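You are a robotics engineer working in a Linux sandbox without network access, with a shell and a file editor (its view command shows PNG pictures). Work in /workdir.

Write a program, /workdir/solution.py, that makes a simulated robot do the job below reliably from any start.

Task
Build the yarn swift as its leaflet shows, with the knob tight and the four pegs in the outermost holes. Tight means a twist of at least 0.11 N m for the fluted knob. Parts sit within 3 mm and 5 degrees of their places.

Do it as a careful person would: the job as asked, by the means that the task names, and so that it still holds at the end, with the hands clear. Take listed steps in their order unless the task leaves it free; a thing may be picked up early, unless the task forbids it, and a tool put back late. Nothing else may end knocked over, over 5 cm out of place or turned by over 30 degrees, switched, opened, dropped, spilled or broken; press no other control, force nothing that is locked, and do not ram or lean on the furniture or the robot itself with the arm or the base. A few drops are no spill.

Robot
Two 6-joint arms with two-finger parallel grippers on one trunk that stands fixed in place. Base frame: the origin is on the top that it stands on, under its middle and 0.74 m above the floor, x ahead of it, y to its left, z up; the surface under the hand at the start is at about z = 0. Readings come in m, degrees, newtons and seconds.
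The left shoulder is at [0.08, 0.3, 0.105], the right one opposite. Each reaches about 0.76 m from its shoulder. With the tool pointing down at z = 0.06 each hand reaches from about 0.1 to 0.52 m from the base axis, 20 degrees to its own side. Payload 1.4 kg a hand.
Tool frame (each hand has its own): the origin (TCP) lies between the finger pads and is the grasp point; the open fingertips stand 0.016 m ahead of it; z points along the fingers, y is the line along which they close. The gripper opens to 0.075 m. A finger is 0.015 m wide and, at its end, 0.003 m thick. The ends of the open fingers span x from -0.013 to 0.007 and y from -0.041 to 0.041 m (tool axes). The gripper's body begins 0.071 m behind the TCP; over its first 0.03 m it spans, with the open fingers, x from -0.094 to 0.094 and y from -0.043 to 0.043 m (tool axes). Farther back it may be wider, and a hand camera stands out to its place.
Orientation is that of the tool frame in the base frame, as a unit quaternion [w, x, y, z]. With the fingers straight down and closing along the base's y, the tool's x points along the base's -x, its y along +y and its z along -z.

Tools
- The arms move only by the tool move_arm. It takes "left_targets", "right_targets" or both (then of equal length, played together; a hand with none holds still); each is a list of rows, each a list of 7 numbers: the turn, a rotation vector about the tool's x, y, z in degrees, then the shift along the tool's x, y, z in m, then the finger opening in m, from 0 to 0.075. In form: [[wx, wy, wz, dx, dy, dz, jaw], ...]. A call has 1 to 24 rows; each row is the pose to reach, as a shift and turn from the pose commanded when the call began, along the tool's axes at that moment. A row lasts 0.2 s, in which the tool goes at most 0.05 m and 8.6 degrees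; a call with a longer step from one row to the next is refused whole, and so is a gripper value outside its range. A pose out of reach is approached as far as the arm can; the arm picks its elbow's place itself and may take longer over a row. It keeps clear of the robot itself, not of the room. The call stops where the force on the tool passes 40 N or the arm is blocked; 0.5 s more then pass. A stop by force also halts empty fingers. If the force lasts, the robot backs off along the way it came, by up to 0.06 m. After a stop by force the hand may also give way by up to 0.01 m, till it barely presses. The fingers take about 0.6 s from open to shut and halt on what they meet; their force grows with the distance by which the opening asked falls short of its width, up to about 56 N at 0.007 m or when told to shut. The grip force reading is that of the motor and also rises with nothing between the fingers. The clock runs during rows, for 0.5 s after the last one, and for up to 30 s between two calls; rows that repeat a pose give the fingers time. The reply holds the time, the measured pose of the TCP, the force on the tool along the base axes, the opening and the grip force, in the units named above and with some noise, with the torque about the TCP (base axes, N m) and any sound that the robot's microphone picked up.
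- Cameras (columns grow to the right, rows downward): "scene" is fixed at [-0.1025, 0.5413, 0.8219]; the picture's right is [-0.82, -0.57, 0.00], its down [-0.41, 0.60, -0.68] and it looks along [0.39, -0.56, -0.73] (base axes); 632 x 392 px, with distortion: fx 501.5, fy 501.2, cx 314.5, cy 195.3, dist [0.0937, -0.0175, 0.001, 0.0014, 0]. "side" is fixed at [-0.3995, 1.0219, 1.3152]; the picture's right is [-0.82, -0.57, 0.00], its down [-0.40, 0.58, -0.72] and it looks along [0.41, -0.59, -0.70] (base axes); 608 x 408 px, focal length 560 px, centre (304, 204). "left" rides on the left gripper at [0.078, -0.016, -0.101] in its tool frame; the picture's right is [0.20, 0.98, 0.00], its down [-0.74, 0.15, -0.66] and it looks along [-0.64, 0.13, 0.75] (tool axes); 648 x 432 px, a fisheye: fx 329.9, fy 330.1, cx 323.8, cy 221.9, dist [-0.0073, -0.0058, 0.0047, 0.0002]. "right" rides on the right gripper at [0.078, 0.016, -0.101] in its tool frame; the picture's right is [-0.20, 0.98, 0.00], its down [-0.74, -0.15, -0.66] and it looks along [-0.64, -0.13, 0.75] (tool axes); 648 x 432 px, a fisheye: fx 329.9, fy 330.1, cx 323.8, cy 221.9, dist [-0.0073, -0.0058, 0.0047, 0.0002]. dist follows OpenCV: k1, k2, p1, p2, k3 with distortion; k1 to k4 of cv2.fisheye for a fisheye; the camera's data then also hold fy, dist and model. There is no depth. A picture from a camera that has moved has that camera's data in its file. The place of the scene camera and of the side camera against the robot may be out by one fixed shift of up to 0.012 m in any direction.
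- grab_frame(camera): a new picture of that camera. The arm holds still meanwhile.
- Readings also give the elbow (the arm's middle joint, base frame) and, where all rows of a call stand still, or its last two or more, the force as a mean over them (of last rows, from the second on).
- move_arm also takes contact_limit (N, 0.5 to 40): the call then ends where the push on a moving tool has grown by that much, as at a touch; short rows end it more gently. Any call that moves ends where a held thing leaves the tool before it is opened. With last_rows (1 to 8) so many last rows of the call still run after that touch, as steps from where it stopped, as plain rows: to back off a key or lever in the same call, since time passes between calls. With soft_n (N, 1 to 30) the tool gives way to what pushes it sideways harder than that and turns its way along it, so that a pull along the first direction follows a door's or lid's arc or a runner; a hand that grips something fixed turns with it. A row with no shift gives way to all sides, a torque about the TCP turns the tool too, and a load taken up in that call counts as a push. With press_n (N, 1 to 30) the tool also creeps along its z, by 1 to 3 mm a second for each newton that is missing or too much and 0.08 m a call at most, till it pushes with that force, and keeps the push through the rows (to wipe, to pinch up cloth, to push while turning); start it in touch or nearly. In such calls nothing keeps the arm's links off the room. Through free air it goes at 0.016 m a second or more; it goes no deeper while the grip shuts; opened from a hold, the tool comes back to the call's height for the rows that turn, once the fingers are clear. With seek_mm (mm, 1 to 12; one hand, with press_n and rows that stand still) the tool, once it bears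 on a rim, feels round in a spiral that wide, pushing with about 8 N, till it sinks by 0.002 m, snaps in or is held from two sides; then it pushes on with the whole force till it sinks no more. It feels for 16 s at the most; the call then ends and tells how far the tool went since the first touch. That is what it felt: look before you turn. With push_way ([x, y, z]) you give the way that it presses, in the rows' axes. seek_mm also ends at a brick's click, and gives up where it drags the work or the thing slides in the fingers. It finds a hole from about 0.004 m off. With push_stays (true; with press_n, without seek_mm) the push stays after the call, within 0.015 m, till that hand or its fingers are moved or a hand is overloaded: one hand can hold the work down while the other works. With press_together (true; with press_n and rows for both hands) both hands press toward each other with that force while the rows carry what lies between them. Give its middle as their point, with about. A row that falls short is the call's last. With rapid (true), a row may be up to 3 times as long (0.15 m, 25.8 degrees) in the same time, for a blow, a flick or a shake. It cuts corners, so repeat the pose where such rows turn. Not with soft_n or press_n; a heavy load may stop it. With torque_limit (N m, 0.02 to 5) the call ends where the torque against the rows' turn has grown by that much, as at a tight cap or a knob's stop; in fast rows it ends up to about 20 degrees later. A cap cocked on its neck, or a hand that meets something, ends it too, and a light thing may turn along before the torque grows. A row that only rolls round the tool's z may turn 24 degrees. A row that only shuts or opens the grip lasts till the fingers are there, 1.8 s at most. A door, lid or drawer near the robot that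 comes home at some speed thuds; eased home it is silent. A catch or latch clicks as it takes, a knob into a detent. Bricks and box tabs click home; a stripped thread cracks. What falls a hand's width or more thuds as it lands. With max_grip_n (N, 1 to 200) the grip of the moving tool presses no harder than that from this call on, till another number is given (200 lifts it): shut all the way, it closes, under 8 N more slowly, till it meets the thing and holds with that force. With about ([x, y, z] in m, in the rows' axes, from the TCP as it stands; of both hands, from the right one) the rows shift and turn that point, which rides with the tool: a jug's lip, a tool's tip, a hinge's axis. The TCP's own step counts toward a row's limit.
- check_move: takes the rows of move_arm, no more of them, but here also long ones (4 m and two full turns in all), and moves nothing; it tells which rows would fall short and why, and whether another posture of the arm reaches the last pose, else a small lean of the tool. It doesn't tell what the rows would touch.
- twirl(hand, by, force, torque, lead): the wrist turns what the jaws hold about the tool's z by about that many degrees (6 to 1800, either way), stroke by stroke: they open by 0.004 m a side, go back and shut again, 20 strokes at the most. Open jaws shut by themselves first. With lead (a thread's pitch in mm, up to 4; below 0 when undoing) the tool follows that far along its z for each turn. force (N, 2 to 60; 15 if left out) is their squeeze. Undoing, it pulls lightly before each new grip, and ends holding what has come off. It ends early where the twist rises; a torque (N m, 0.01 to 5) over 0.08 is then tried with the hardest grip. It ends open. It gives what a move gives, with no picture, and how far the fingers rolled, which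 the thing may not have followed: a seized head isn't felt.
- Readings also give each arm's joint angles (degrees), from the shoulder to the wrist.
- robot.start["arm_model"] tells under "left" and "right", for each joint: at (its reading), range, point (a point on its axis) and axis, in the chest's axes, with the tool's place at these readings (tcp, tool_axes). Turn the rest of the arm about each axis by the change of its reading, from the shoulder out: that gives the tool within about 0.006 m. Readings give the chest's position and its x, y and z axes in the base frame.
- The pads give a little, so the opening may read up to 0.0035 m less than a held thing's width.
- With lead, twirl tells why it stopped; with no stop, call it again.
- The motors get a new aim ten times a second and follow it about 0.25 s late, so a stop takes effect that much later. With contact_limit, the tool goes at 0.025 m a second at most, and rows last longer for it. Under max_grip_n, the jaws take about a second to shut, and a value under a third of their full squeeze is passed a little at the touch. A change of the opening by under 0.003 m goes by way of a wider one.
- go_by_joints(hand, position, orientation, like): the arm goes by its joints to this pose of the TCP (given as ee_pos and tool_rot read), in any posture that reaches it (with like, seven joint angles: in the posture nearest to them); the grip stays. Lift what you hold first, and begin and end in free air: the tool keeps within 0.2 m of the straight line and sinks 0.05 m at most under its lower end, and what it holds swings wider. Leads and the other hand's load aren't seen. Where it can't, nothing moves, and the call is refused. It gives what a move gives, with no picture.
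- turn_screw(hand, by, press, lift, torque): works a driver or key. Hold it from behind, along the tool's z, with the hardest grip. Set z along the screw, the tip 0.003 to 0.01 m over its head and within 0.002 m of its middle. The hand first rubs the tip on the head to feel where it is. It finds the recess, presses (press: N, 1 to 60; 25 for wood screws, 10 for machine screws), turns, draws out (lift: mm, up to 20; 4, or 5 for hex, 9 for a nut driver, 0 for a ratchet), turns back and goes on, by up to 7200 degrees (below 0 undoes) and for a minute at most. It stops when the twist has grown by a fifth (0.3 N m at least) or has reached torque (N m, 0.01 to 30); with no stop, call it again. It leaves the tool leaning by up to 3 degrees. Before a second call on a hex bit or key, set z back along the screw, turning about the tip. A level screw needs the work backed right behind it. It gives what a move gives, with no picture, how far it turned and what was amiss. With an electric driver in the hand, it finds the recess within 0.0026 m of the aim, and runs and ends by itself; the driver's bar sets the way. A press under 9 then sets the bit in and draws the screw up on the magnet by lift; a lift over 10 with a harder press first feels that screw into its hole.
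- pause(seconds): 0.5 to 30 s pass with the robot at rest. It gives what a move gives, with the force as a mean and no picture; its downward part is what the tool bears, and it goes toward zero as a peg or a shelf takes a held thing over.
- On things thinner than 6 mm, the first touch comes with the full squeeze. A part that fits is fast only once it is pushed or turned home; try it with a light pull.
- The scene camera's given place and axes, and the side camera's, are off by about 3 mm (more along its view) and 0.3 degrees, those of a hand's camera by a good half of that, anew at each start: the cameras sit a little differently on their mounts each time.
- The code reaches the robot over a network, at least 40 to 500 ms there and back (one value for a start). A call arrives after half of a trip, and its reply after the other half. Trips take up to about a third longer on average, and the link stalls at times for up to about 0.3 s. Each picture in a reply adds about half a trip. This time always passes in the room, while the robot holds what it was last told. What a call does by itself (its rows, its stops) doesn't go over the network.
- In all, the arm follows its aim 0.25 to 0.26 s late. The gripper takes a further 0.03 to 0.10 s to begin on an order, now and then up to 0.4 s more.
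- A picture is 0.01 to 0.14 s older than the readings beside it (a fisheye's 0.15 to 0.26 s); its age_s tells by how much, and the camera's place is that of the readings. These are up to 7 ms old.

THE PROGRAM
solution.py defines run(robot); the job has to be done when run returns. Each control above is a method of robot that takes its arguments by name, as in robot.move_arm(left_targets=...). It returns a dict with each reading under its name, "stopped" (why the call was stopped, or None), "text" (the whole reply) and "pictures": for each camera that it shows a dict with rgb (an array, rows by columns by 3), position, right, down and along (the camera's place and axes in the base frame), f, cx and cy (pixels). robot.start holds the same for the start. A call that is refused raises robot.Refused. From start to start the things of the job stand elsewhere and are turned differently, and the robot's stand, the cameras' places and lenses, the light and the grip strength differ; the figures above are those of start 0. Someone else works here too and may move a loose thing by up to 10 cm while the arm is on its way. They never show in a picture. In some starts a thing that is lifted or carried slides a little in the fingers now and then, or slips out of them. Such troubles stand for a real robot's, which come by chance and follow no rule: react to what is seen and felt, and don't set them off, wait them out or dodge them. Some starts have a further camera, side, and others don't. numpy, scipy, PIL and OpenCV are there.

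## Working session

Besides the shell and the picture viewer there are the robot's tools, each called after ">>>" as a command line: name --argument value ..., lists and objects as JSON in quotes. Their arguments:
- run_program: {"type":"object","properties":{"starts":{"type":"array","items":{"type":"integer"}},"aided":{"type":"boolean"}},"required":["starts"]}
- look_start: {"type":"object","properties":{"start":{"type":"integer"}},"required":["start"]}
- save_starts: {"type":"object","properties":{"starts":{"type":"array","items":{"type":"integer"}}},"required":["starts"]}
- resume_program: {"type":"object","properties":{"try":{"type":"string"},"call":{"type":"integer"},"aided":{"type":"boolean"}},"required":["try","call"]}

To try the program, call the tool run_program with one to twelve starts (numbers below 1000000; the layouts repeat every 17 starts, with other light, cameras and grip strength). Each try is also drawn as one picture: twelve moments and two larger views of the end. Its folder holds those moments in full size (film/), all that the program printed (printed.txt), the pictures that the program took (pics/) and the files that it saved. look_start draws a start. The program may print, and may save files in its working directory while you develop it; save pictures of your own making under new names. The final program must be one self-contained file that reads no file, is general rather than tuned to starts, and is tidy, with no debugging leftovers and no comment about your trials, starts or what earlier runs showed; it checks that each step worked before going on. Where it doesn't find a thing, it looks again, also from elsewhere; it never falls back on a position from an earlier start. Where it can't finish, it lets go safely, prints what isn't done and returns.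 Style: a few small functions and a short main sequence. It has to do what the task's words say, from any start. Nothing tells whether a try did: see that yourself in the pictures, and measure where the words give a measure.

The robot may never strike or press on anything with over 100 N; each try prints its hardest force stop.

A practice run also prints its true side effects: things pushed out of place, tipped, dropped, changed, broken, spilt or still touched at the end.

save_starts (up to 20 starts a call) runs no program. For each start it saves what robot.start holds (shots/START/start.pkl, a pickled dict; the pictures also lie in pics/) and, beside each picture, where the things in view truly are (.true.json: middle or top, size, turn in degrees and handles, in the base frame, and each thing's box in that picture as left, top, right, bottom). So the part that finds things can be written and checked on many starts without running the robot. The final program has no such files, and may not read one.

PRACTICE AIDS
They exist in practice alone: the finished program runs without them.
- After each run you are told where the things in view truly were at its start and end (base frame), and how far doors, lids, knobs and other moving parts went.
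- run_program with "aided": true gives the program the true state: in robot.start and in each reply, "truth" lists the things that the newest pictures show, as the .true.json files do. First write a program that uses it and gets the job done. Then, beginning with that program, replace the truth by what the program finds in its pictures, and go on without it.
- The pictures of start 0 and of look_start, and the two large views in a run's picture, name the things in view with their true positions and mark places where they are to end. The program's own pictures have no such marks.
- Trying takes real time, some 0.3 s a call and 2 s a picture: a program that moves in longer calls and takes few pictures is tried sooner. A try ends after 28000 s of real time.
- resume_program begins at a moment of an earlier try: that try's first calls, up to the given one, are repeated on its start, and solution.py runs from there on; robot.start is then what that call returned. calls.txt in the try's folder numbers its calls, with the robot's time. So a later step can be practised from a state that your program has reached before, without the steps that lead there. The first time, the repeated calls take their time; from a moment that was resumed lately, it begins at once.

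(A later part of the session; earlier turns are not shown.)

```bash
cd /workdir/dev; cat src/30_vision.py src/40_search.py
```

```text
# ---------------------------------------------------------------- pictures

BLEED = 0.6  # pixels by which blur carries an edge to its dark side, for each unit of contrast
FINGER = np.array([[6, 0, 16], [-7, 0, 16], [6, 3, 16], [-7, 3, 16], [6, 0, -66], [6, 30, -50],
                   [6, 30, -66], [-55, 0, -52], [-55, 30, -66], [-55, 0, -66]]) / 1000


def sample(image, pixels):
    pixels = np.float32(pixels)
    return cv2.remap(image, pixels[..., 0], pixels[..., 1], cv2.INTER_LINEAR)


def likeness(colour, tones):
    """How well pixels fit a colour. Tones are red - green, green - blue and green, as logarithms
    and with those of the table taken off."""
    red, yellow, light = np.moveaxis(tones, -1, 0)
    warm = red + yellow
    if colour == "table":
        return ramp(abs(warm), 0.14, 0.07) * ramp(light, -1.0, -0.7)
    if colour == "black":
        return ramp(light, -0.5, -0.8) * ramp(warm, 0.55, 0.4)
    if colour == "white":
        return (ramp(light, -1.3, -0.9) + ramp(light, -0.35, 0)) / 2 * ramp(warm, 0.06, 0.14) * ramp(warm, 0.55, 0.4)
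    if colour == "red":
        return ramp(red - yellow, 0.3, 0.6)
    wood = ramp(warm, 0.3, 0.5) * ramp(red - yellow, 0.5, 0.3)
    return wood * (ramp(light, -1.3, -0.8) if colour == "light wood" else ramp(light, -0.1, -0.45))


class View:
    """A picture of a hand camera."""

    def __init__(self, arm, picture, jaw, earlier=None):
        self.arm, self.read_tool = arm, arm.latest
        self.focal, self.centre = [picture["f"], picture["fy"]], [picture["cx"], picture["cy"]]
        self.distortion = np.r_[picture["dist"][::-1], 1]
        rgb = cv2.GaussianBlur(np.float32(picture["rgb"]), (0, 0), 0.7)
        self.clear = self.clear_area(rgb, jaw)
        self.glare = cv2.dilate(np.uint8(rgb[..., 1] > 238), np.ones((11, 11))) > 0
        red, green, blue = np.moveaxis(np.log(rgb + 8), -1, 0)
        tones = np.stack([red - green, green - blue, green], -1)
        self.table = self.table_tone(tones, earlier)
        self.tones = tones - self.table

    def pixels(self, points):
        """Projects points that are given in the camera's axes."""
        radius = np.hypot(points[..., 0], points[..., 1]) + 1e-12
        angle = np.arctan2(radius, points[..., 2])
        scale = angle * np.polyval(self.distortion, np.minimum(angle, 1.4) ** 2) / radius
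        return points[..., :2] * scale[..., None] * self.focal + self.centre

    def clear_area(self, rgb, jaw):
        """Where neither the gripper nor the rim of the lens is in the way."""
        height, width = rgb.shape[:2]
        rows, columns = np.mgrid[:height, :width]
        clear = np.uint8(np.hypot(columns - self.centre[0], rows - self.centre[1]) < 0.54 * width)
        clear[int(0.75 * height):, int(0.17 * width):int(0.83 * width)] = 0
        for side in (1, -1):
            finger = (FINGER + [0, jaw / 2, 0]) * [1, side, 1]
            corners = self.pixels(apply(inv(self.arm.mount @ self.arm.camera.offset), finger))
            cv2.fillConvexPoly(clear, cv2.convexHull(np.int32(corners)), 0)
        return np.float32(cv2.erode(clear, np.ones((11, 11)), borderValue=0))

    def table_tone(self, tones, earlier):
        """The table is the bluest large surface. Its hue stays, its brightness follows the exposure."""
        tones = cv2.blur(tones, (5, 5))[::4, ::4][self.clear[::4, ::4] > 0]
        tones = tones[tones[:, 2] > np.log(60)]
        warm = tones[:, 0] + tones[:, 1]
        if earlier is None:
            return np.median(tones[warm < np.percentile(warm, 8) + 0.1], 0)
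        table = tones[abs(warm - earlier[0] - earlier[1]) < 0.06]
        return np.float32([*earlier[:2], np.median(table[:, 2])]) if len(table) > 300 else earlier

    def recall(self):
        """Sets the arm's model to the moment of this picture and gives the camera's pose."""
        self.arm.take(self.read_tool)
        return self.arm.camera.pose


class Trace:
    """The visible points of one outline, and where the picture has edges near them."""

    def __init__(self, view, camera, part, shape, points):
        self.view, self.part, self.shape = view, part, shape
        pixels = view.pixels(apply(inv(camera), points))
        tangent = np.roll(pixels, -1, 0) - np.roll(pixels, 1, 0)
        length = norm(tangent, axis=1) + 1e-9
        self.points, self.pixels = points, pixels
        self.normals = tangent[:, ::-1] * [1, -1] / length[:, None]
        spaced = np.diff(np.cumsum(length) // 6, prepend=-1) > 0
        self.select(spaced & (sample(view.clear, pixels[None])[0] > 0.99))

    def select(self, chosen):
        self.points, self.pixels, self.normals = self.points[chosen], self.pixels[chosen], self.normals[chosen]

    def linearise(self, camera):
        """How each point moves across the outline, in pixels, with a twist of its part."""
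        nudged = self.view.pixels(apply(inv(camera), self.points + 1e-5 * np.eye(3)[:, None]))
        slope = np.einsum("kni,ni->nk", nudged - self.pixels, self.normals) / 1e-5
        self.slopes = np.hstack([slope, np.radians(np.cross(self.points, slope))])
        self.jacobian = self.part.jacobian() - self.view.arm.camera.jacobian()

    def search(self, covariance, widest, narrowing):
        """Finds the best edge across the outline at each point, within what the belief allows."""
        doubt = np.einsum("ni,ij,nj->n", self.slopes, self.jacobian @ covariance @ self.jacobian.T, self.slopes)
        self.window = np.clip(narrowing * np.minimum(2 * np.sqrt(abs(doubt)), widest), 1.5, None)
        steps = np.arange(-4 - int(1.5 * self.window.max()), 5 + int(1.5 * self.window.max()))
        across = self.pixels[:, None] + steps[:, None] * self.normals[:, None]
        sideways = self.normals[:, None, ::-1] * [1, -1]
        tones = sum(sample(self.view.tones, across + k * sideways) for k in (-1, 0, 1)) / 3
        contrast = norm((tones[:, 2:] - tones[:, :-2]) * [2, 2, 0.7], axis=2)
        fit = likeness(self.shape.colour, tones)
        strength = contrast[:, 1:-1] * fit[:, :-4] * (1 - 0.6 * fit[:, 4:])
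        strength *= (contrast[:, 1:-1] >= contrast[:, :-2]) & (contrast[:, 1:-1] >= contrast[:, 2:])
        strength *= sample(self.view.clear, across[:, 2:-2])
        best = np.argmax(np.sqrt(strength) * np.exp(-0.3 * (steps[2:-2] / self.window[:, None]) ** 2), 1)
        each = np.arange(len(best))
        before, peak, after = (contrast[each, best + k] for k in range(3))
        between = 0.5 * (before - after) / np.minimum(before - 2 * peak + after, -1e-6)
        bleed = BLEED * (tones[each, best + 4, 2] - tones[each, best, 2])
        self.misses = steps[best + 2] + np.clip(between, -0.5, 0.5) + bleed
        self.found = strength[each, best] > 0.09

    def evidence(self, step):
        """Information matrix and vector, with outliers and a common widening of the outline left out."""
        rest = self.misses - self.slopes @ (self.jacobian @ step)
        weight = self.found / (1 + (rest / (0.45 * self.window)) ** 2)
        weight /= (0.3 * self.window) ** 2 * max(1, len(rest) / 25)
        rows = np.hstack([self.slopes, self.misses[:, None]])
        mean = weight @ rows
        sums = rows.T * weight @ rows - np.outer(mean, mean) / (weight.sum() + 1 / 0.5 ** 2)
        return self.jacobian.T @ sums[:6, :6] @ self.jacobian, self.jacobian.T @ sums[:6, 6]

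    def agrees(self):
        return self.found & (abs(self.misses) < 1.5)


def visible_traces(view, parts, others):
    """The outlines of the parts, less what is hidden or lies before something of the same colour."""
    camera, traces = view.arm.camera.pose, []
    for part in parts:
        pose = part.pose
        outlines = [(shape, shape.outline(origin(inv(pose) @ camera))) for shape in part.shapes if shape.colour]
        traces += [Trace(view, camera, part, shape, apply(pose, points)) for shape, points in outlines if len(points)]
    traces = [trace for trace in traces if len(trace.points)]
    if not traces:
        return []
    rays = np.vstack([trace.points for trace in traces]) - origin(camera)
    reach = norm(rays, axis=1)
    owner = np.repeat(np.arange(len(traces)), [len(trace.points) for trace in traces])
    visible = reach < 0.75
    for part in others:
        seen = inv(part.pose)
        for solid in part.solids:
            depth = solid.depth(origin(seen @ camera), rays / reach[:, None] @ seen[:3, :3].T)
            itself = [t.part is part and (t.shape is solid or isinstance(t.shape, Hole)) for t in traces]
            alike = [t.shape.colour == solid.colour and isinstance(t.shape, Solid) for t in traces]
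            limit = np.where(np.array(alike)[owner], 10, reach - 0.003)
            visible &= np.array(itself)[owner] | (depth > limit)
    for k, trace in enumerate(traces):
        trace.select(visible[owner == k])
    return [trace for trace in traces if len(trace.points) >= 4]


def fit_outlines(belief, view, parts, others, widest):
    """Corrects the belief till the outlines of the parts lie on the edges of the picture."""
    saved, correction, narrowing, fine_rounds = belief.save(), np.zeros(Belief.SIZE), 1.0, 0
    covariance, traces = belief.covariance, []
    while fine_rounds < 2:
        traces, step = visible_traces(view, parts, others), np.zeros(Belief.SIZE)
        if not traces:
            break
        for trace in traces:
            trace.linearise(view.arm.camera.pose)
            trace.search(belief.covariance, widest, narrowing)
        for _ in range(3):
            matrix, vector = map(sum, zip(*(trace.evidence(step) for trace in traces)))
            covariance = belief.posterior(matrix)
            step = covariance @ (vector + matrix @ correction) - correction
        correction += step
        belief.restore(saved, correction)
        narrowing *= 0.6
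        fine_rounds += max(trace.window.max() for trace in traces) <= 2
    belief.covariance = covariance
    return traces


def support(traces, longest=40):
    """How much of the outlines lies on edges, and how much should; long outlines count less."""
    weights = np.array([min(len(trace.points), longest) for trace in traces])
    return np.array([weights @ [trace.agrees().mean() for trace in traces], weights.sum()])


def share(traces):
    agreeing, expected = support(traces)
    return agreeing / max(expected, 1)


def of_part(traces, part):
    return [trace for trace in traces if trace.part is part]


def doubtful(traces, least):
    return [part for part in {trace.part for trace in traces} if share(of_part(traces, part)) < least]


def digest(belief, view, parts, others):
    """Takes in a picture and gives the traces. Parts that are not where they should be have no say."""
    view.recall()
    before, fits = belief.save(), []
    for widest in (4, 40):
        belief.restore(before)
        traces = fit_outlines(belief, view, parts, others, widest)
        fits.append((support(traces)[0] - widest / 20, widest, traces, belief.save()))
        if not doubtful(traces, 0.7):
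            break
    _, widest, traces, after = max(fits, key=lambda fit: fit[0])
    astray = doubtful(traces, 0.45)
    belief.restore(before if astray else after)
    if astray:
        traces = [trace for trace in traces if trace.part in astray]
        traces += fit_outlines(belief, view, [part for part in parts if part not in astray], others, widest)
    return traces


# ---------------------------------------------------------------- the table from above

CELL = 0.004
GRID_CORNER = np.array([-0.14, -0.9])
GRID = np.stack(np.mgrid[:235, :450], -1) * CELL + GRID_CORNER


def unexplained(view, parts):
    """Where the picture shows something else than the gripper and these parts."""
    camera, covered = view.recall(), np.zeros(view.clear.shape, np.uint8)
    for part in parts:
        seen = inv(camera) @ part.pose
        for solid in part.solids:
            points = apply(seen, solid.outline(origin(inv(seen))))
            if points[:, Z].min() > -0.05:
                cv2.fillPoly(covered, [np.int32(view.pixels(points))], 1)
    return view.clear * (1 - cv2.dilate(covered, np.ones((5, 5))))


def from_above(view, image, height):
    """The image laid out on the grid at a height, and the camera's distance from each cell."""
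    points = apply(inv(view.recall()) @ shift(z=height), np.dstack([GRID, 0 * GRID[..., 0]]))
    return sample(image, view.pixels(points)), norm(points, axis=2)


def footprint(solid, yaw, widening):
    """A mask of the grid cells that a solid covers."""
    size = int((solid.half.max() + widening) / CELL) + 1
    cells = np.dstack([*np.mgrid[-size:size + 1, -size:size + 1] * CELL, np.zeros((2 * size + 1,) * 2)])
    return np.float32(solid.distance(apply(turn(Z, -yaw), cells) * [1, 1, 0] + solid.middle) < widening)


def likely_places(part, views, known, count=8):
    """The poses on the table where the pictures have the part's colour in the part's shape."""
    solid = next(solid for solid in part.solids if solid.colour)
    total = np.zeros(GRID.shape[:2] + (3,), np.float32)
    for view in views:
        layers = np.dstack([likeness(solid.colour, view.tones), likeness("table", view.tones), view.clear])
        laid, distance = from_above(view, layers * unexplained(view, known)[..., None], solid.middle[Z])
        total += laid / distance[..., None] ** 3
    colour, table, _ = np.moveaxis(total / (total[..., 2:] + 0.5), -1, 0)
    yaws = np.arange(0, 180, 3) if solid.half[X] > solid.half[Y] else [0]
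    scores = []
    for yaw in yaws:
        inside, around = footprint(solid, yaw, 0), footprint(solid, yaw, 0.02)
        around -= np.pad(inside, (len(around) - len(inside)) // 2)
        scores.append(cv2.filter2D(colour, -1, inside / inside.sum())
                      + cv2.filter2D(table - colour, -1, 0.5 * around / around.sum()))
    best, places = np.max(scores, 0), []
    for _ in range(count):
        cell = np.unravel_index(np.argmax(best), best.shape)
        if best[cell] < 0.55:
            break
        places.append(shift(*GRID[cell]) @ turn(Z, yaws[np.argmax([score[cell] for score in scores])]))
        offsets = apply(inv(places[-1]), np.dstack([GRID, 0 * best]))
        best[(abs(offsets[..., :2]) < np.clip(solid.half[:2] * 0.5, 0.025, None)).all(-1)] = 0
    return places


def distance_map(mask):
    """The distance of each grid cell from a mask; below zero inside it."""
    outside, inside = (cv2.distanceTransform(np.uint8(cells), cv2.DIST_L2, 5) for cells in (mask == 0, mask))
    return np.clip((outside - inside) * CELL, -1, 1)


def at_cells(grid_map, points):
    cell = np.clip(np.int32((points[..., :2] - GRID_CORNER) / CELL + 0.5), 0, np.array(GRID.shape[:2]) - 1)
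    return grid_map[cell[..., X], cell[..., Y]]


def opened(mask, size):
    return cv2.morphologyEx(np.uint8(mask), cv2.MORPH_OPEN, np.ones((size, size))) > 0


def closed(mask, size):
    disc = cv2.getStructuringElement(cv2.MORPH_ELLIPSE, (size, size))
    return cv2.morphologyEx(np.uint8(mask), cv2.MORPH_CLOSE, disc) > 0


class Room:
    """All that is not part of the kit: walls, low things, and leaflets that stand leaning back."""

    LEVELS = (0.0, 0.06, 0.12)
    LEAN = np.radians(24)

    def __init__(self, views, parts, middle):
        free, seen = np.zeros((3,) + GRID.shape[:2], bool), np.zeros(GRID.shape[:2], bool)
        for view in views:
            shown = unexplained(view, parts)
            table = opened((likeness("table", view.tones) > 0.5) & ~view.glare, 3)
            layers = np.dstack([shown * table, cv2.erode(shown, np.ones((5, 5)))])
            for k, height in enumerate(self.LEVELS):
                laid, distance = from_above(view, layers, height)
                laid = (laid > 0.5) & (distance < 0.9)[..., None]
                free[k:] |= laid[..., 0]
                seen |= laid[..., 1] & (k == 0)
        on_table, beyond = self.extent(opened(free[0], 7))
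        by_the_robot = (GRID[..., X] < 0.13) & (abs(GRID[..., Y]) < 0.43)
        things = ~free & seen & on_table & ~by_the_robot
        self.walls, self.tall = distance_map(beyond), distance_map(closed(opened(things[2], 7), 25))
        self.low = [distance_map(opened(level & (self.tall > CELL), size)) for level, size in zip(things, (3, 7))]
        nearest = (self.tall < 0) & (norm(GRID - middle[:2], axis=2) < at_cells(self.tall, middle) + 0.02)
        back = (GRID[nearest] - middle[:2]).sum(0)
        self.back = np.r_[back / (norm(back) + 1e-9), 0]

    @staticmethod
    def extent(table):
        """The table's area, and what lies beyond it on the sides where the robot does not stand."""
        hull = cv2.convexHull(cv2.findNonZero(np.uint8(table)))
        corners, beyond = GRID[hull[:, 0, 1], hull[:, 0, 0]], np.zeros(table.shape, bool)
        for normal in ring(1, 180)[:, :2]:
            if normal[X] > -0.2:
                beyond |= GRID @ normal > (corners @ normal).max()
        return cv2.fillConvexPoly(np.uint8(0 * table), hull, 1) > 0, beyond

    def distance(self, points):
        upright = points - points[..., Z:] * np.tan(self.LEAN) * self.back
        nearest = np.maximum(at_cells(self.tall, points), at_cells(self.tall, upright) * np.cos(self.LEAN))
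        for outline, top in zip(self.low, self.LEVELS[1:]):
            nearest = np.minimum(nearest, np.maximum(at_cells(outline, points), points[..., Z] - top))
        return np.minimum(nearest, at_cells(self.walls, points))


class World:
    """The robot and the parts, as far as they are known."""

    LYING = spread(10, 10, 0.2, 0.1, 0.1, 3)

    def __init__(self, start):
        self.belief = Belief()
        self.table = Frame(self.belief, None)
        self.arms = [Arm(self.table, name, start) for name in ("left", "right")]
        kinds = ["foot", "lower arm", "upper arm", "block", "spacer", "washer", "knob"] + 4 * ["peg"]
        self.parts = [Part(self.belief, kind) for kind in kinds]
        self.foot, self.lower, self.upper, self.block, self.spacer, self.washer, self.knob = self.parts[:7]
        self.pegs = self.parts[7:]
        for peg, x in zip(self.pegs, BLOCK_HOLES):
            peg.reset(self.block, shift(x, 0, 0.009), spread(0.3, 0.3, 0.2, 0.7, 0.7))
        self.room = None

    def known(self):
        return [part for part in self.parts if part.rides_on(self.table)]

    def riders(self, part):
        return [other for other in self.parts if other.rides_on(part)]

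    def base_of(self, part):
        """The thing on the table that a part lies in or on, or else the part itself."""
        return part if part.parent is self.table else self.base_of(part.parent)

    def return_to_now(self):
        for arm in self.arms:
            arm.take(arm.latest)

    def map_room(self, views):
        self.room = Room(views, self.known(), origin(self.foot.pose))
        self.return_to_now()

    def try_place(self, part, pose, views, deviation):
        """Fits a part to the pictures, beginning at this pose; gives the share of its outline seen."""
        part.reset(self.table, pose, deviation + spread(rz=20 * (part is self.knob)))
        counts = np.zeros(2)
        distances = np.array([norm(origin(view.recall()) - origin(pose)) for view in views])
        for k in np.argsort(distances):
            weight = (distances.min() / distances[k]) ** 2
            counts += weight * support(digest(self.belief, views[k], self.riders(part), self.known()))
        return counts[0] / (counts[1] + 5)

    def find(self, part, views):
        """Looks for a part on the table in these pictures; tells whether it is there."""
        before = self.belief.save()
        part.reset(None, np.eye(4), spread())
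        saved, trials = self.belief.save(), []
        for pose in likely_places(part, views, self.known()):
            trials.append((self.try_place(part, pose, views, self.LYING), self.belief.save()))
            self.belief.restore(saved)
            if trials[-1][0] > 0.85:
                break
        self.debug = [(round(t[0], 2)) for t in trials]
        share, state = max(trials, key=lambda trial: trial[0], default=(0, saved))
        self.belief.restore(state if share > 0.55 else before)
        self.return_to_now()
        return share > 0.55

    def second_guess(self, part, view, steps, deviation):
        """If a part fits a picture badly, moves it by the step, in its parent's axes, that fits clearly better.
        Tells whether it did."""
        view.recall()
        saved, best, in_view = self.belief.save(), (-1,), 0
        for k, step in enumerate([np.eye(4), *steps]):
            self.belief.restore(saved)
            part.offset = step @ part.offset
            part.jostle(deviation * (k > 0))
            guess = self.belief.save()
            agreeing, expected = support(fit_outlines(self.belief, view, self.riders(part), self.known(), 10), 15)
            in_view = in_view or expected
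            score = agreeing / max(expected, 0.8 * in_view, 1) + 0.15 * (k == 0) - 0.001 * k
            best = max(best, (score, k, guess), key=lambda trial: trial[0])
            if score > 0.92 or not in_view:
                break
        self.debug = best[1], best[0]
        self.belief.restore(best[2])
        return best[1] > 0

    def tell_arms_apart(self, views):
        """The middle hole of the lower arm lies deep, in its notch; that of the upper arm lies on top."""
        def votes():
            count, holes = 0, (self.lower.shapes[1], self.upper.shapes[1])
            for view in views:
                view.recall()
                saved = self.belief.save()
                traces = fit_outlines(self.belief, view, [self.lower, self.upper], self.known(), 4)
                count += sum(trace.agrees().sum() for trace in traces if trace.shape in holes)
                self.belief.restore(saved)
            return count

        def swap():
            self.lower, self.upper = self.upper, self.lower
            self.lower.become("lower arm")
            self.upper.become("upper arm")

        first = votes()
        swap()
        second = votes()
        self.debug = first, second
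        if second < first:
            swap()
        self.return_to_now()
```

```bash
cd /workdir/dev; cat src/50_plan.py
```

```text
# ---------------------------------------------------------------- free space and paths

FINGER_BALLS = np.array([[0, 1, 9, 6], [-3, 3, -2, 9], [-8, 6, -17, 13], [-8, 10, -38, 16],
                         [-30, 10, -36, 16], [-10, 12, -60, 18], [-42, 12, -58, 18]]) / 1000
HAND_BALLS = np.array([[x, y, -74, 24] for x in (-10, -44, -74) for y in (-22, 22)]
                      + [[-44, 0, -112, 40], [-44, 0, -160, 45], [35, 0, -112, 22]]) / 1000
LINK_BALLS = {1: np.array([[0, 0, z, 42] for z in (80, 140, 200, 264)]) / 1000,
              2: np.array([[x, 0, 60, 45] for x in (60, 120, 180, 245)]) / 1000,
              3: np.array([[40, 0, -20, 45], [66, 0, -74, 45]]) / 1000}
FIXTURES = [(shift(), drum(None, 0.06, 0, 0.045)), (shift(), drum(None, 0.03, 0, 1))] + [
    (shift(0.06, y), solid) for y in (0.3, -0.3)
    for solid in (Solid(None, 0.075, 0.22, 0, 0.06, 0.005), drum(None, 0.07, 0, 0.1), drum(None, 0.055, 0, 0.15))]
FEASIBLE, ROOMY, AMPLE = 0.003, 0.02, 0.025
METRES_PER_DEGREE = 0.002


def balls_of(part):
    """Balls that fill a part, as rows of centre and radius."""
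    if part.kind == "peg":
        return np.array([[0, 0, z, 0.008] for z in np.linspace(0.008, 0.115, 7)])
    length, width, height = part.solids[0].half
    if length > width:
        return np.array([[x, y, height, height] for x in np.linspace(-0.21, 0.21, 22) for y in (-0.007, 0.007)])
    return np.array([[x, y, 0.01, 0.01] for radius in np.arange(width - 0.01, 0, -0.03)
                     for x, y, _ in ring(radius, 4 + int(radius / 0.004))])


def moved(poses, balls):
    centres = apply(poses, balls[:, :3])
    return np.concatenate([centres, np.broadcast_to(balls[:, 3:], centres.shape[:-1] + (1,))], -1)


def robot_balls(arm, tools, jaw):
    """The balls of the hand and those of the other links, for these poses of the tool."""
    fingers = FINGER_BALLS + [0, jaw / 2, 0, 0]
    hand = np.vstack([fingers, fingers * [1, -1, 1, 1], HAND_BALLS, [*origin(arm.mount), 0.028]])
    links = link_poses(arm.readings_at(tools) + arm.errors())
    return moved(tools, hand), np.concatenate([moved(arm.base.pose @ links[k], balls)
                                               for k, balls in LINK_BALLS.items()], -2)


def gaps(these, those):
    """The least distance between two sets of balls."""
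    squares = ((these[..., :, None, :3] - those[..., None, :, :3]) ** 2).sum(-1)
    return (np.sqrt(squares) - these[..., :, None, 3] - those[..., None, :, 3]).min((-1, -2))


class Space:
    """What one arm has to keep clear of: all that rises above the floor, but for the skipped parts."""

    def __init__(self, world, arm, skip=(), floor=-1.0):
        self.arm, self.room, self.floor = arm, world.room, floor
        solids = FIXTURES + [(part.pose, solid) for part in world.known() for solid in part.solids
                             if not any(part.rides_on(other) for other in skip)]
        self.solids = []
        for pose, solid in solids:
            middle, half = apply(pose, [solid.middle])[0], abs(pose[:3, :3]) @ solid.half
            if middle[Z] + half[Z] > floor:
                self.solids.append((inv(pose), solid, middle - half, middle + half))
        other = next(other for other in world.arms if other is not arm)
        self.other = np.vstack(robot_balls(other, tool_at(other, other.park), 0.06))

    def clearance(self, balls):
        """The least distance of each set of balls from all obstacles, up to what is ample."""
        flat = balls.reshape(-1, 4)
        centres, radii = flat[:, :3], flat[:, 3]
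        nearest = self.room.distance(centres) if self.room else np.ones(len(flat))
        if self.floor < 0:
            nearest = np.minimum(nearest, centres[:, Z])
        reach, height = radii + AMPLE, centres[:, Z] - radii - AMPLE
        for seen, solid, low, high in self.solids:
            near = np.flatnonzero(height < high[Z])
            near = near[(abs(centres[near, :2] - (low + high)[:2] / 2) < (high - low)[:2] / 2 + reach[near, None]).all(1)]
            nearest[near] = np.minimum(nearest[near], solid.distance(apply(seen, centres[near])))
        low, high = self.other[:, :3].min(0) - 0.045, self.other[:, :3].max(0) + 0.045
        near = np.flatnonzero(((centres > low - reach[:, None]) & (centres < high + reach[:, None])).all(1))
        nearest[near] = np.minimum(nearest[near], gaps(flat[near, None] * [1, 1, 1, 0], self.other))
        return np.minimum((nearest - radii).reshape(balls.shape[:-1]).min(-1), AMPLE)

    def margin(self, tools, jaw, load=None):
        """How far these tool poses are from a joint's limit or from touching something.
        The load is given as balls."""
        joints = self.arm.readings_at(tools)
        spare = np.nan_to_num(np.minimum(joints - JOINT_LOW, JOINT_HIGH - joints).min(-1), nan=-60)
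        margin = (spare - 1) * METRES_PER_DEGREE
        reached = spare > -5
        hand, links = robot_balls(self.arm, tools[reached], jaw)
        own = gaps(hand[:, -1:], links[:, :3])
        if load is not None:
            load = np.broadcast_to(load, tools.shape[:-2] + load.shape[-2:])[reached]
            hand, own = np.concatenate([hand, load], 1), np.minimum(own, gaps(load, links[:, :4]))
        free = np.minimum(self.clearance(np.concatenate([hand, links[:, 2:]], 1)), own)
        margin[reached] = np.minimum(margin[reached], free)
        return margin


def posture_of(arm, tool):
    """Bearing, distance and height of the tool from the shoulder, and its heading, tilt and lean."""
    x, y, _ = origin(tool) - origin(arm.stand)
    heading, pitch, lean = Rotation.from_matrix((tool @ DOWN)[:3, :3]).as_euler("ZYX", degrees=True)
    bearing = angle_of(y, x)
    return np.array([bearing, np.hypot(x, y), origin(tool)[Z], wrap(heading - bearing), -pitch, lean])


def tool_at(arm, postures):
    bearing, distance, height, heading, tilt, lean = np.moveaxis(np.asarray(postures, float), -1, 0)
    return (shift(*origin(arm.stand)[:2]) @ turn(Z, bearing) @ shift(distance, 0, height)
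            @ turn(Z, heading) @ turn(Y, -tilt) @ turn(X, lean) @ DOWN)


POSTURE_METRES = np.array([0.006, 1, 1, 0.003, 0.003, 0.003])


def between(corners, count):
    """Postures along the straight pieces from corner to corner."""
    share = np.arange(1, count + 1)[:, None] / count
    pieces = corners[..., :-1, None, :] * (1 - share) + corners[..., 1:, None, :] * share
    return pieces.reshape(corners.shape[:-2] + (-1, 6))


class Passage:
    """The search for a free path between two poses: a tree grows from each end till the two meet."""

    def __init__(self, space, start, goal, jaw, load):
        self.space, self.jaw, self.load = space, jaw, load
        self.ends = np.array([posture_of(space.arm, start), posture_of(space.arm, goal)])
        self.at_ends, self.random = self.margin(self.ends), np.random.default_rng(0)

    def margin(self, postures):
        tools = tool_at(self.space.arm, postures)
        return self.space.margin(tools, self.jaw, None if self.load is None else moved(tools, self.load))

    def advance(self, starts, goals, wanted, longest=9.0):
        """How far each straight piece keeps the wanted margin, as a share. Near a cramped end less is wanted."""
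        lengths = norm((goals - starts) * POSTURE_METRES, axis=1)
        counts = np.int32(lengths / 0.012) + 1
        piece, step = np.nonzero(np.arange(counts.max()) < np.minimum(counts, longest / 0.012)[:, None])
        shares = (step + 1) / counts[piece]
        postures = starts[piece] + shares[:, None] * (goals - starts)[piece]
        from_ends = norm((postures[:, None] - self.ends) * POSTURE_METRES, axis=2)
        blocked = self.margin(postures) < np.minimum((self.at_ends - 0.002 + 0.1 * from_ends).min(1), wanted)
        reached = np.minimum(longest / 0.012 // 1 / counts, 1)
        np.minimum.at(reached, piece[blocked], (step / counts[piece])[blocked])
        return reached

    def grow(self, tree, aims, wanted, longest):
        """Extends a tree, a list of paths from its end, toward the aims. Gives the new paths."""
        tips = np.array([path[-1] for path in tree])
        nearest = norm((aims[:, None] - tips) * POSTURE_METRES, axis=2).argmin(1)
        shares = self.advance(tips[nearest], aims, wanted, longest)
        paths = [tree[k] + [aim + (1 - share) * (tips[k] - aim)] for k, aim, share in zip(nearest, aims, shares)]
        tree += [path for path, share in zip(paths, shares) if share > 0]
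        return paths, shares

    def search(self, wanted, rounds):
        trees = [[[end]] for end in self.ends]
        low = [self.ends[:, 0].min() - 40, 0.1, 0.05, -120, -10, -20]
        high = [self.ends[:, 0].max() + 40, 0.55, 0.34, 120, 45, 20]
        for k in range(rounds):
            own = self.ends[k % 2]
            aims = own + (self.random.uniform(low, high, (40, 6)) - own) * self.random.random((40, 6)) ** 0.5
            paths, _ = self.grow(trees[k % 2], aims, wanted, 0.15)
            others, shares = self.grow(trees[1 - k % 2], np.array([path[-1] for path in paths]), wanted, 0.6)
            found = [np.array(path + other[-2::-1]) for path, other, share in zip(paths, others, shares) if share == 1]
            if found:
                return min(found, key=length_of)[::1 - 2 * (k % 2)]

    def shorten(self, corners, wanted):
        for _ in range(5):
            path = np.vstack([corners[:1], between(corners, 4)])
            first, last = np.sort(self.random.integers(len(path), size=(2, 30)), 0)
            free = self.advance(path[first], path[last], wanted) == 1
            kept = np.arange(len(path)) % 4 == 0
            cuts = [np.vstack([path[:i][kept[:i]], path[[i, j]], path[j + 1:][kept[j + 1:]]])
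                    for i, j in zip(first[free], last[free])]
            corners = min([corners] + cuts, key=lambda cut: length_of(cut) + 0.01 * len(cut))
        return corners


def length_of(corners):
    return norm(np.diff(corners, axis=0) * POSTURE_METRES, axis=1).sum()


def plan_path(space, start, goal, jaw, load=None):
    """The corners of a free path and its margin, as roomy as one is found; None if there is none."""
    passage = Passage(space, start, goal, jaw, load)
    if passage.advance(passage.ends[:1], passage.ends[1:], ROOMY) == 1:
        return passage.ends[1:], ROOMY
    for wanted, rounds in ((ROOMY, 20), (0.013, 40), (0.007, 160)):
        corners = passage.search(wanted, rounds)
        if corners is not None:
            return passage.shorten(corners, wanted)[1:], wanted
    return None


# ---------------------------------------------------------------- grips and routes

class Handling:
    """How a kind of part is held: the grips on it, best first, and the turns that leave it the same."""

    def __init__(self, width, height, opening, lift, offsets=(0.0,), tilts=(10, 20, 0, 30), step=15):
        self.width, self.opening, self.lift = width, opening, lift
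        self.grips = np.array([shift(x, 0, height) @ turn(Y, -tilt) @ DOWN for x in offsets for tilt in tilts])
        self.dislike = 0.001 * np.add.outer(2 * np.arange(len(offsets)), np.arange(len(tilts))).ravel()
        self.turns = turn(Z, np.arange(0, 360, step))

    def fits(self, width):
        return -0.005 < width - self.width < 0.0025


BAR = Handling(BAR_WIDTH, 0.018, 0.06, 0.05, (0.032, -0.034, -0.048), (10, 0, 20, -10, 30, -20), 180)
HANDLING = {"lower arm": BAR, "upper arm": BAR,
            "foot": Handling(0.01, 0.074, 0.04, 0.04),
            "spacer": Handling(0.0476, 0.018, 0.074, 0.05),
            "washer": Handling(0.0372, 0.0175, 0.064, 0.05),
            "knob": Handling(0.036, 0.02, 0.062, 0.05),
            "peg": Handling(0.0208, 0.115, 0.042, 0.035, tilts=(20, 15, 25, 10, 30))}
STACK = {"spacer": 0.026, "lower arm": 0.048, "upper arm": 0.048, "washer": 0.068, "knob": 0.085}


class Seat:
    """A place for a part: its pose in a parent, and how high above it the part begins to slide in."""

    def __init__(self, parent, offset, entry):
        self.parent, self.offset, self.entry = parent, offset, entry
        self.hover = max(entry + 0.016, 0.032)

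    @property
    def pose(self):
        return self.parent.pose @ self.offset


def seat_of(part):
    return Seat(part.parent, part.offset, HANDLING[part.kind].lift - 0.016)


def table_seat(world, pose):
    return Seat(world.table, pose, 0.02)


def bolt_seat(world, part, heading=0.0):
    """The place of a part on the bolt. The upper arm lies across the lower one."""
    height = STACK[part.kind]
    if part is world.upper:
        return Seat(world.lower, turn(Z, 90), BOLT_TOP - height)
    return Seat(world.foot, shift(z=height) @ turn(Z, heading - heading_of(world.foot.pose)), BOLT_TOP - height)


def hole_seats(world, places):
    return [Seat(bar, shift(x, 0, 0.005), 0.015) for bar in (world.lower, world.upper) for x in places]


def rate(world, arm, part, seats, loaded, grips):
    """Margins for taking a part from seats or, if loaded, for putting it there; by seat, grip and turn."""
    handling, bulky = HANDLING[part.kind], part.kind != "peg"
    poses = np.array([seat.pose for seat in seats])[:, None, None] @ handling.turns
    skip = [part, world.foot] if bulky and seats[0].parent.rides_on(world.foot) else [part]
    space, margin = Space(world, arm, skip, floor=origin(poses)[..., Z].min() + 0.003), ROOMY
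    for rise in (seats[0].hover, 0):
        tools = shift(z=rise) @ poses @ grips[:, None]
        load = moved(shift(z=rise) @ poses, balls_of(part)) if loaded and bulky else None
        margin = np.minimum(margin, space.margin(tools, handling.opening, load))
    return margin - 0.001 * (np.nan_to_num(arm.readings_at(tools)[..., 5]) / 90) ** 2


def rate_both(world, part, seats, loaded):
    """The margins with the best turn, by arm, seat and grip."""
    grips = HANDLING[part.kind].grips
    return np.array([rate(world, arm, part, seats, loaded, grips).max(2) for arm in world.arms])


def swing_of(arm, tools):
    """The heading of the tool, counted on as the arm has to turn it."""
    x, y, _ = np.moveaxis(origin(tools) - origin(arm.stand), -1, 0)
    return angle_of(y, x) + wrap(angle_of(-tools[..., X, Y], tools[..., Y, Y]) - angle_of(y, x))


class Moves:
    """All ways to take a part to some seats, laid out by arm, seat, grip, turn in taking and turn in putting."""

    def __init__(self, world, part, seats):
        self.world, self.part, self.seats, self.handling = world, part, seats, HANDLING[part.kind]
        self.arms = [arm for arm in world.arms if part.parent is arm.tool]
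        if self.arms:
            self.grips, self.turns, self.least = inv(part.offset)[None], np.eye(4)[None], 0
            self.taking = np.full((1, 1, 1, 1, 1), ROOMY)
        else:
            self.arms, self.grips, self.turns, self.least = world.arms, self.handling.grips, self.handling.turns, FEASIBLE
            self.taking = self.rate([seat_of(part)], False)[..., None]
        self.putting = self.rate(seats, True)[:, :, :, None]
        starts = part.pose @ self.turns @ self.grips[:, None]
        self.ends = np.array([seat.pose for seat in seats])[:, None, None] @ self.handling.turns @ self.grips[:, None]
        self.swing = np.array([swing_of(arm, self.ends)[:, :, None] - swing_of(arm, starts)[..., None]
                               for arm in self.arms])
        self.margin = np.minimum(self.taking, self.putting)
        if self.handling is BAR:
            self.margin = np.minimum(self.margin, ROOMY * ramp(abs(self.swing), 220, 100))

    def rate(self, seats, loaded):
        return np.array([rate(self.world, arm, self.part, seats, loaded, self.grips) for arm in self.arms])

    def roominess(self):
        """The best margin. A way with a stop in between is never roomy, least of all for a long part."""
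        with_a_stop = min(self.taking.max(), self.putting.max(), 0.002 if self.handling is BAR else 0.006)
        return max(self.margin.max(), with_a_stop)

    def best(self, onward, whim):
        """The roomiest move that has a free path, as arm, grip, seat and turn there."""
        margin = np.minimum(self.margin, np.reshape(onward, (-1, 1, 1, 1)))
        score = margin + 0.1 * (self.taking + self.putting) - 5e-6 * abs(self.swing)
        score -= self.handling.dislike[:len(self.grips), None, None]
        score += whim * np.random.default_rng(int(1e4 * whim)).random(self.putting.shape)
        score[margin < self.least] = -1
        for _ in range(4):
            a, s, g, t, u = best = np.unravel_index(np.argmax(score), score.shape)
            grip, seat = self.turns[t] @ self.grips[g], self.seats[s]
            if score[best] > -1 and self.has_path(self.arms[a], grip, shift(z=seat.hover) @ self.ends[s, g, u]):
                return self.arms[a], grip, seat, self.handling.turns[u] @ inv(self.turns[t])
            score[a][abs(self.swing[a] - self.swing[best]) < 45] = -1

    def has_path(self, arm, grip, goal):
        start = shift(z=self.handling.lift * (self.part.parent is not arm.tool)) @ self.part.pose @ grip
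        load = moved(inv(grip), balls_of(self.part))
        return plan_path(Space(self.world, arm, [self.part]), start, goal, self.handling.width, load) is not None


def stopovers(world, part):
    """Free places where a part can be put down on the way, to be taken anew or by the other hand."""
    if part.kind == "peg":
        seats = hole_seats(world, BAR_HOLES[2:])
        seats += [Seat(world.block, shift(x, 0, 0.009), 0.015) for x in BLOCK_HOLES]
        return [seat for seat in seats
                if all(norm(origin(seat.pose) - origin(peg.pose)) > 0.02 for peg in world.pegs if peg is not part)]
    yaws = np.arange(0, 180, 15) if HANDLING[part.kind] is BAR else [0]
    poses = (shift(*np.mgrid[0.2:0.45:0.04, -0.4:0.41:0.04])[:, :, None] @ turn(Z, yaws)).reshape(-1, 4, 4)
    clear = Space(world, world.arms[0], [part], floor=0.003).clearance(moved(poses, balls_of(part)))
    poses = np.random.default_rng(0).permutation(poses[clear >= min(ROOMY, clear.max())])[:80]
    return [table_seat(world, pose) for pose in poses]


def plan_move(world, part, goals, whim):
    """The next move of a part: to a goal, or else to a stopover. After a failure some whim makes for
    another choice."""
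    move = goals and Moves(world, part, goals).best(ROOMY, whim)
    if not move and (stops := stopovers(world, part)):
        onward = ROOMY
        if goals:
            putting = rate_both(world, part, goals, True).max(1, keepdims=True)
            onward = np.minimum(rate_both(world, part, stops, False), putting).max((0, 2))
        move = Moves(world, part, stops).best(onward, whim)
    if not move:
        raise Trouble(f"no hand can bring the {part.kind} to its place")
    return move


def unease(margins):
    return (1 - np.minimum(margins, ROOMY) / ROOMY) ** 3


def site_unease(world, site):
    """How cramped the steps that follow are, if the foot stands so that the lower arm has this pose."""
    saved, margins = world.belief.save(), []
    if norm(origin(site) - origin(world.foot.pose)) > 0.01:
        margins.append(Moves(world, world.foot, [table_seat(world, site)]).roominess())
    world.foot.offset = site
    for part in (world.lower, world.upper, world.washer, world.knob):
        seat = bolt_seat(world, part, heading_of(site))
        margins.append(Moves(world, part, [seat]).roominess())
        part.parent, part.offset = seat.parent, seat.offset
    putting = rate_both(world, world.pegs[0], hole_seats(world, BAR_HOLES[:2]), True)
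    taking = np.hstack([rate_both(world, peg, [seat_of(peg)], False) for peg in world.pegs])
    direct = np.sort(np.minimum(taking[:, :, None], putting[:, None]).max((0, 3)), axis=0)[-2]
    margins += list(np.maximum(direct, np.minimum(putting.max((0, 2)), 2 * FEASIBLE)))
    world.belief.restore(saved)
    world.margins = margins
    return unease(np.array(margins)).sum()


def choose_site(world):
    """Where the foot should stand and how the lower arm should point, so that the cross fits in and all
    can be reached. The foot stays where it is if that leaves enough room."""
    steps, headings = np.mgrid[-10:11, -10:11].reshape(2, -1).T * 0.015, np.arange(0, 180, 5)
    sites = shift(*(origin(world.foot.pose)[:2] + steps).T)[:, None] @ turn(Z, headings)
    cross = np.vstack(moved(shift(z=0.048) @ turn(Z, [0, 90]), balls_of(world.lower)))[::3]
    balls = moved(sites[:, :18], np.vstack([cross, balls_of(world.foot)[:21]]))
    room = Space(world, world.arms[0], [world.foot], floor=0.003).clearance(balls)
    for part in (world.washer, world.knob):
        room = np.minimum(room, norm(balls[..., :2] - origin(part.pose)[:2], axis=-1).min(-1) - 0.025)
    points = apply(sites[:, :18], [[0, 0, 0], [0.2, 0, 0], [-0.2, 0, 0], [0, 0.2, 0], [0, -0.2, 0]])
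    reach = np.min([norm(points[..., :2] - origin(arm.stand)[:2], axis=-1) for arm in world.arms], 0)
    way = norm(steps, axis=1)
    cost = 0.15 * (way > 0) + 2 * way + 0.1 * (way > 0.046)
    guess = unease(room) + unease([0.45, 0.505, 0.505, 0.505, 0.505] - reach).sum(-1)
    guess, best = np.tile(guess + cost[:, None], 2), (np.inf, None)
    for _ in range(60):
        k, h = np.unravel_index(np.argmin(guess), guess.shape)
        if best[0] < guess[k, h] + 0.05:
            break
        best = min(best, (site_unease(world, sites[k, h]) + cost[k], sites[k, h]), key=lambda pair: pair[0])
        guess[np.ix_(norm(steps - steps[k], axis=1) < 0.025, abs(wrap(2 * (headings - headings[h]))) < 15)] += 0.05
        guess[k, h] = np.inf
    world.debug = best[0], _
    return best[1]


def choose_park(world, arm):
    """A posture out of the way, as far to the arm's own side as there is room."""
    postures = np.array([[arm.side * bearing, 0.17, 0.2, 0, 30, 0] for bearing in range(-30, 61, 5)])
    margins = Space(world, arm).margin(tool_at(arm, postures), 0.06)
    return postures[np.argmax(np.minimum(margins, ROOMY) + 1e-5 * np.arange(len(margins)))]
```

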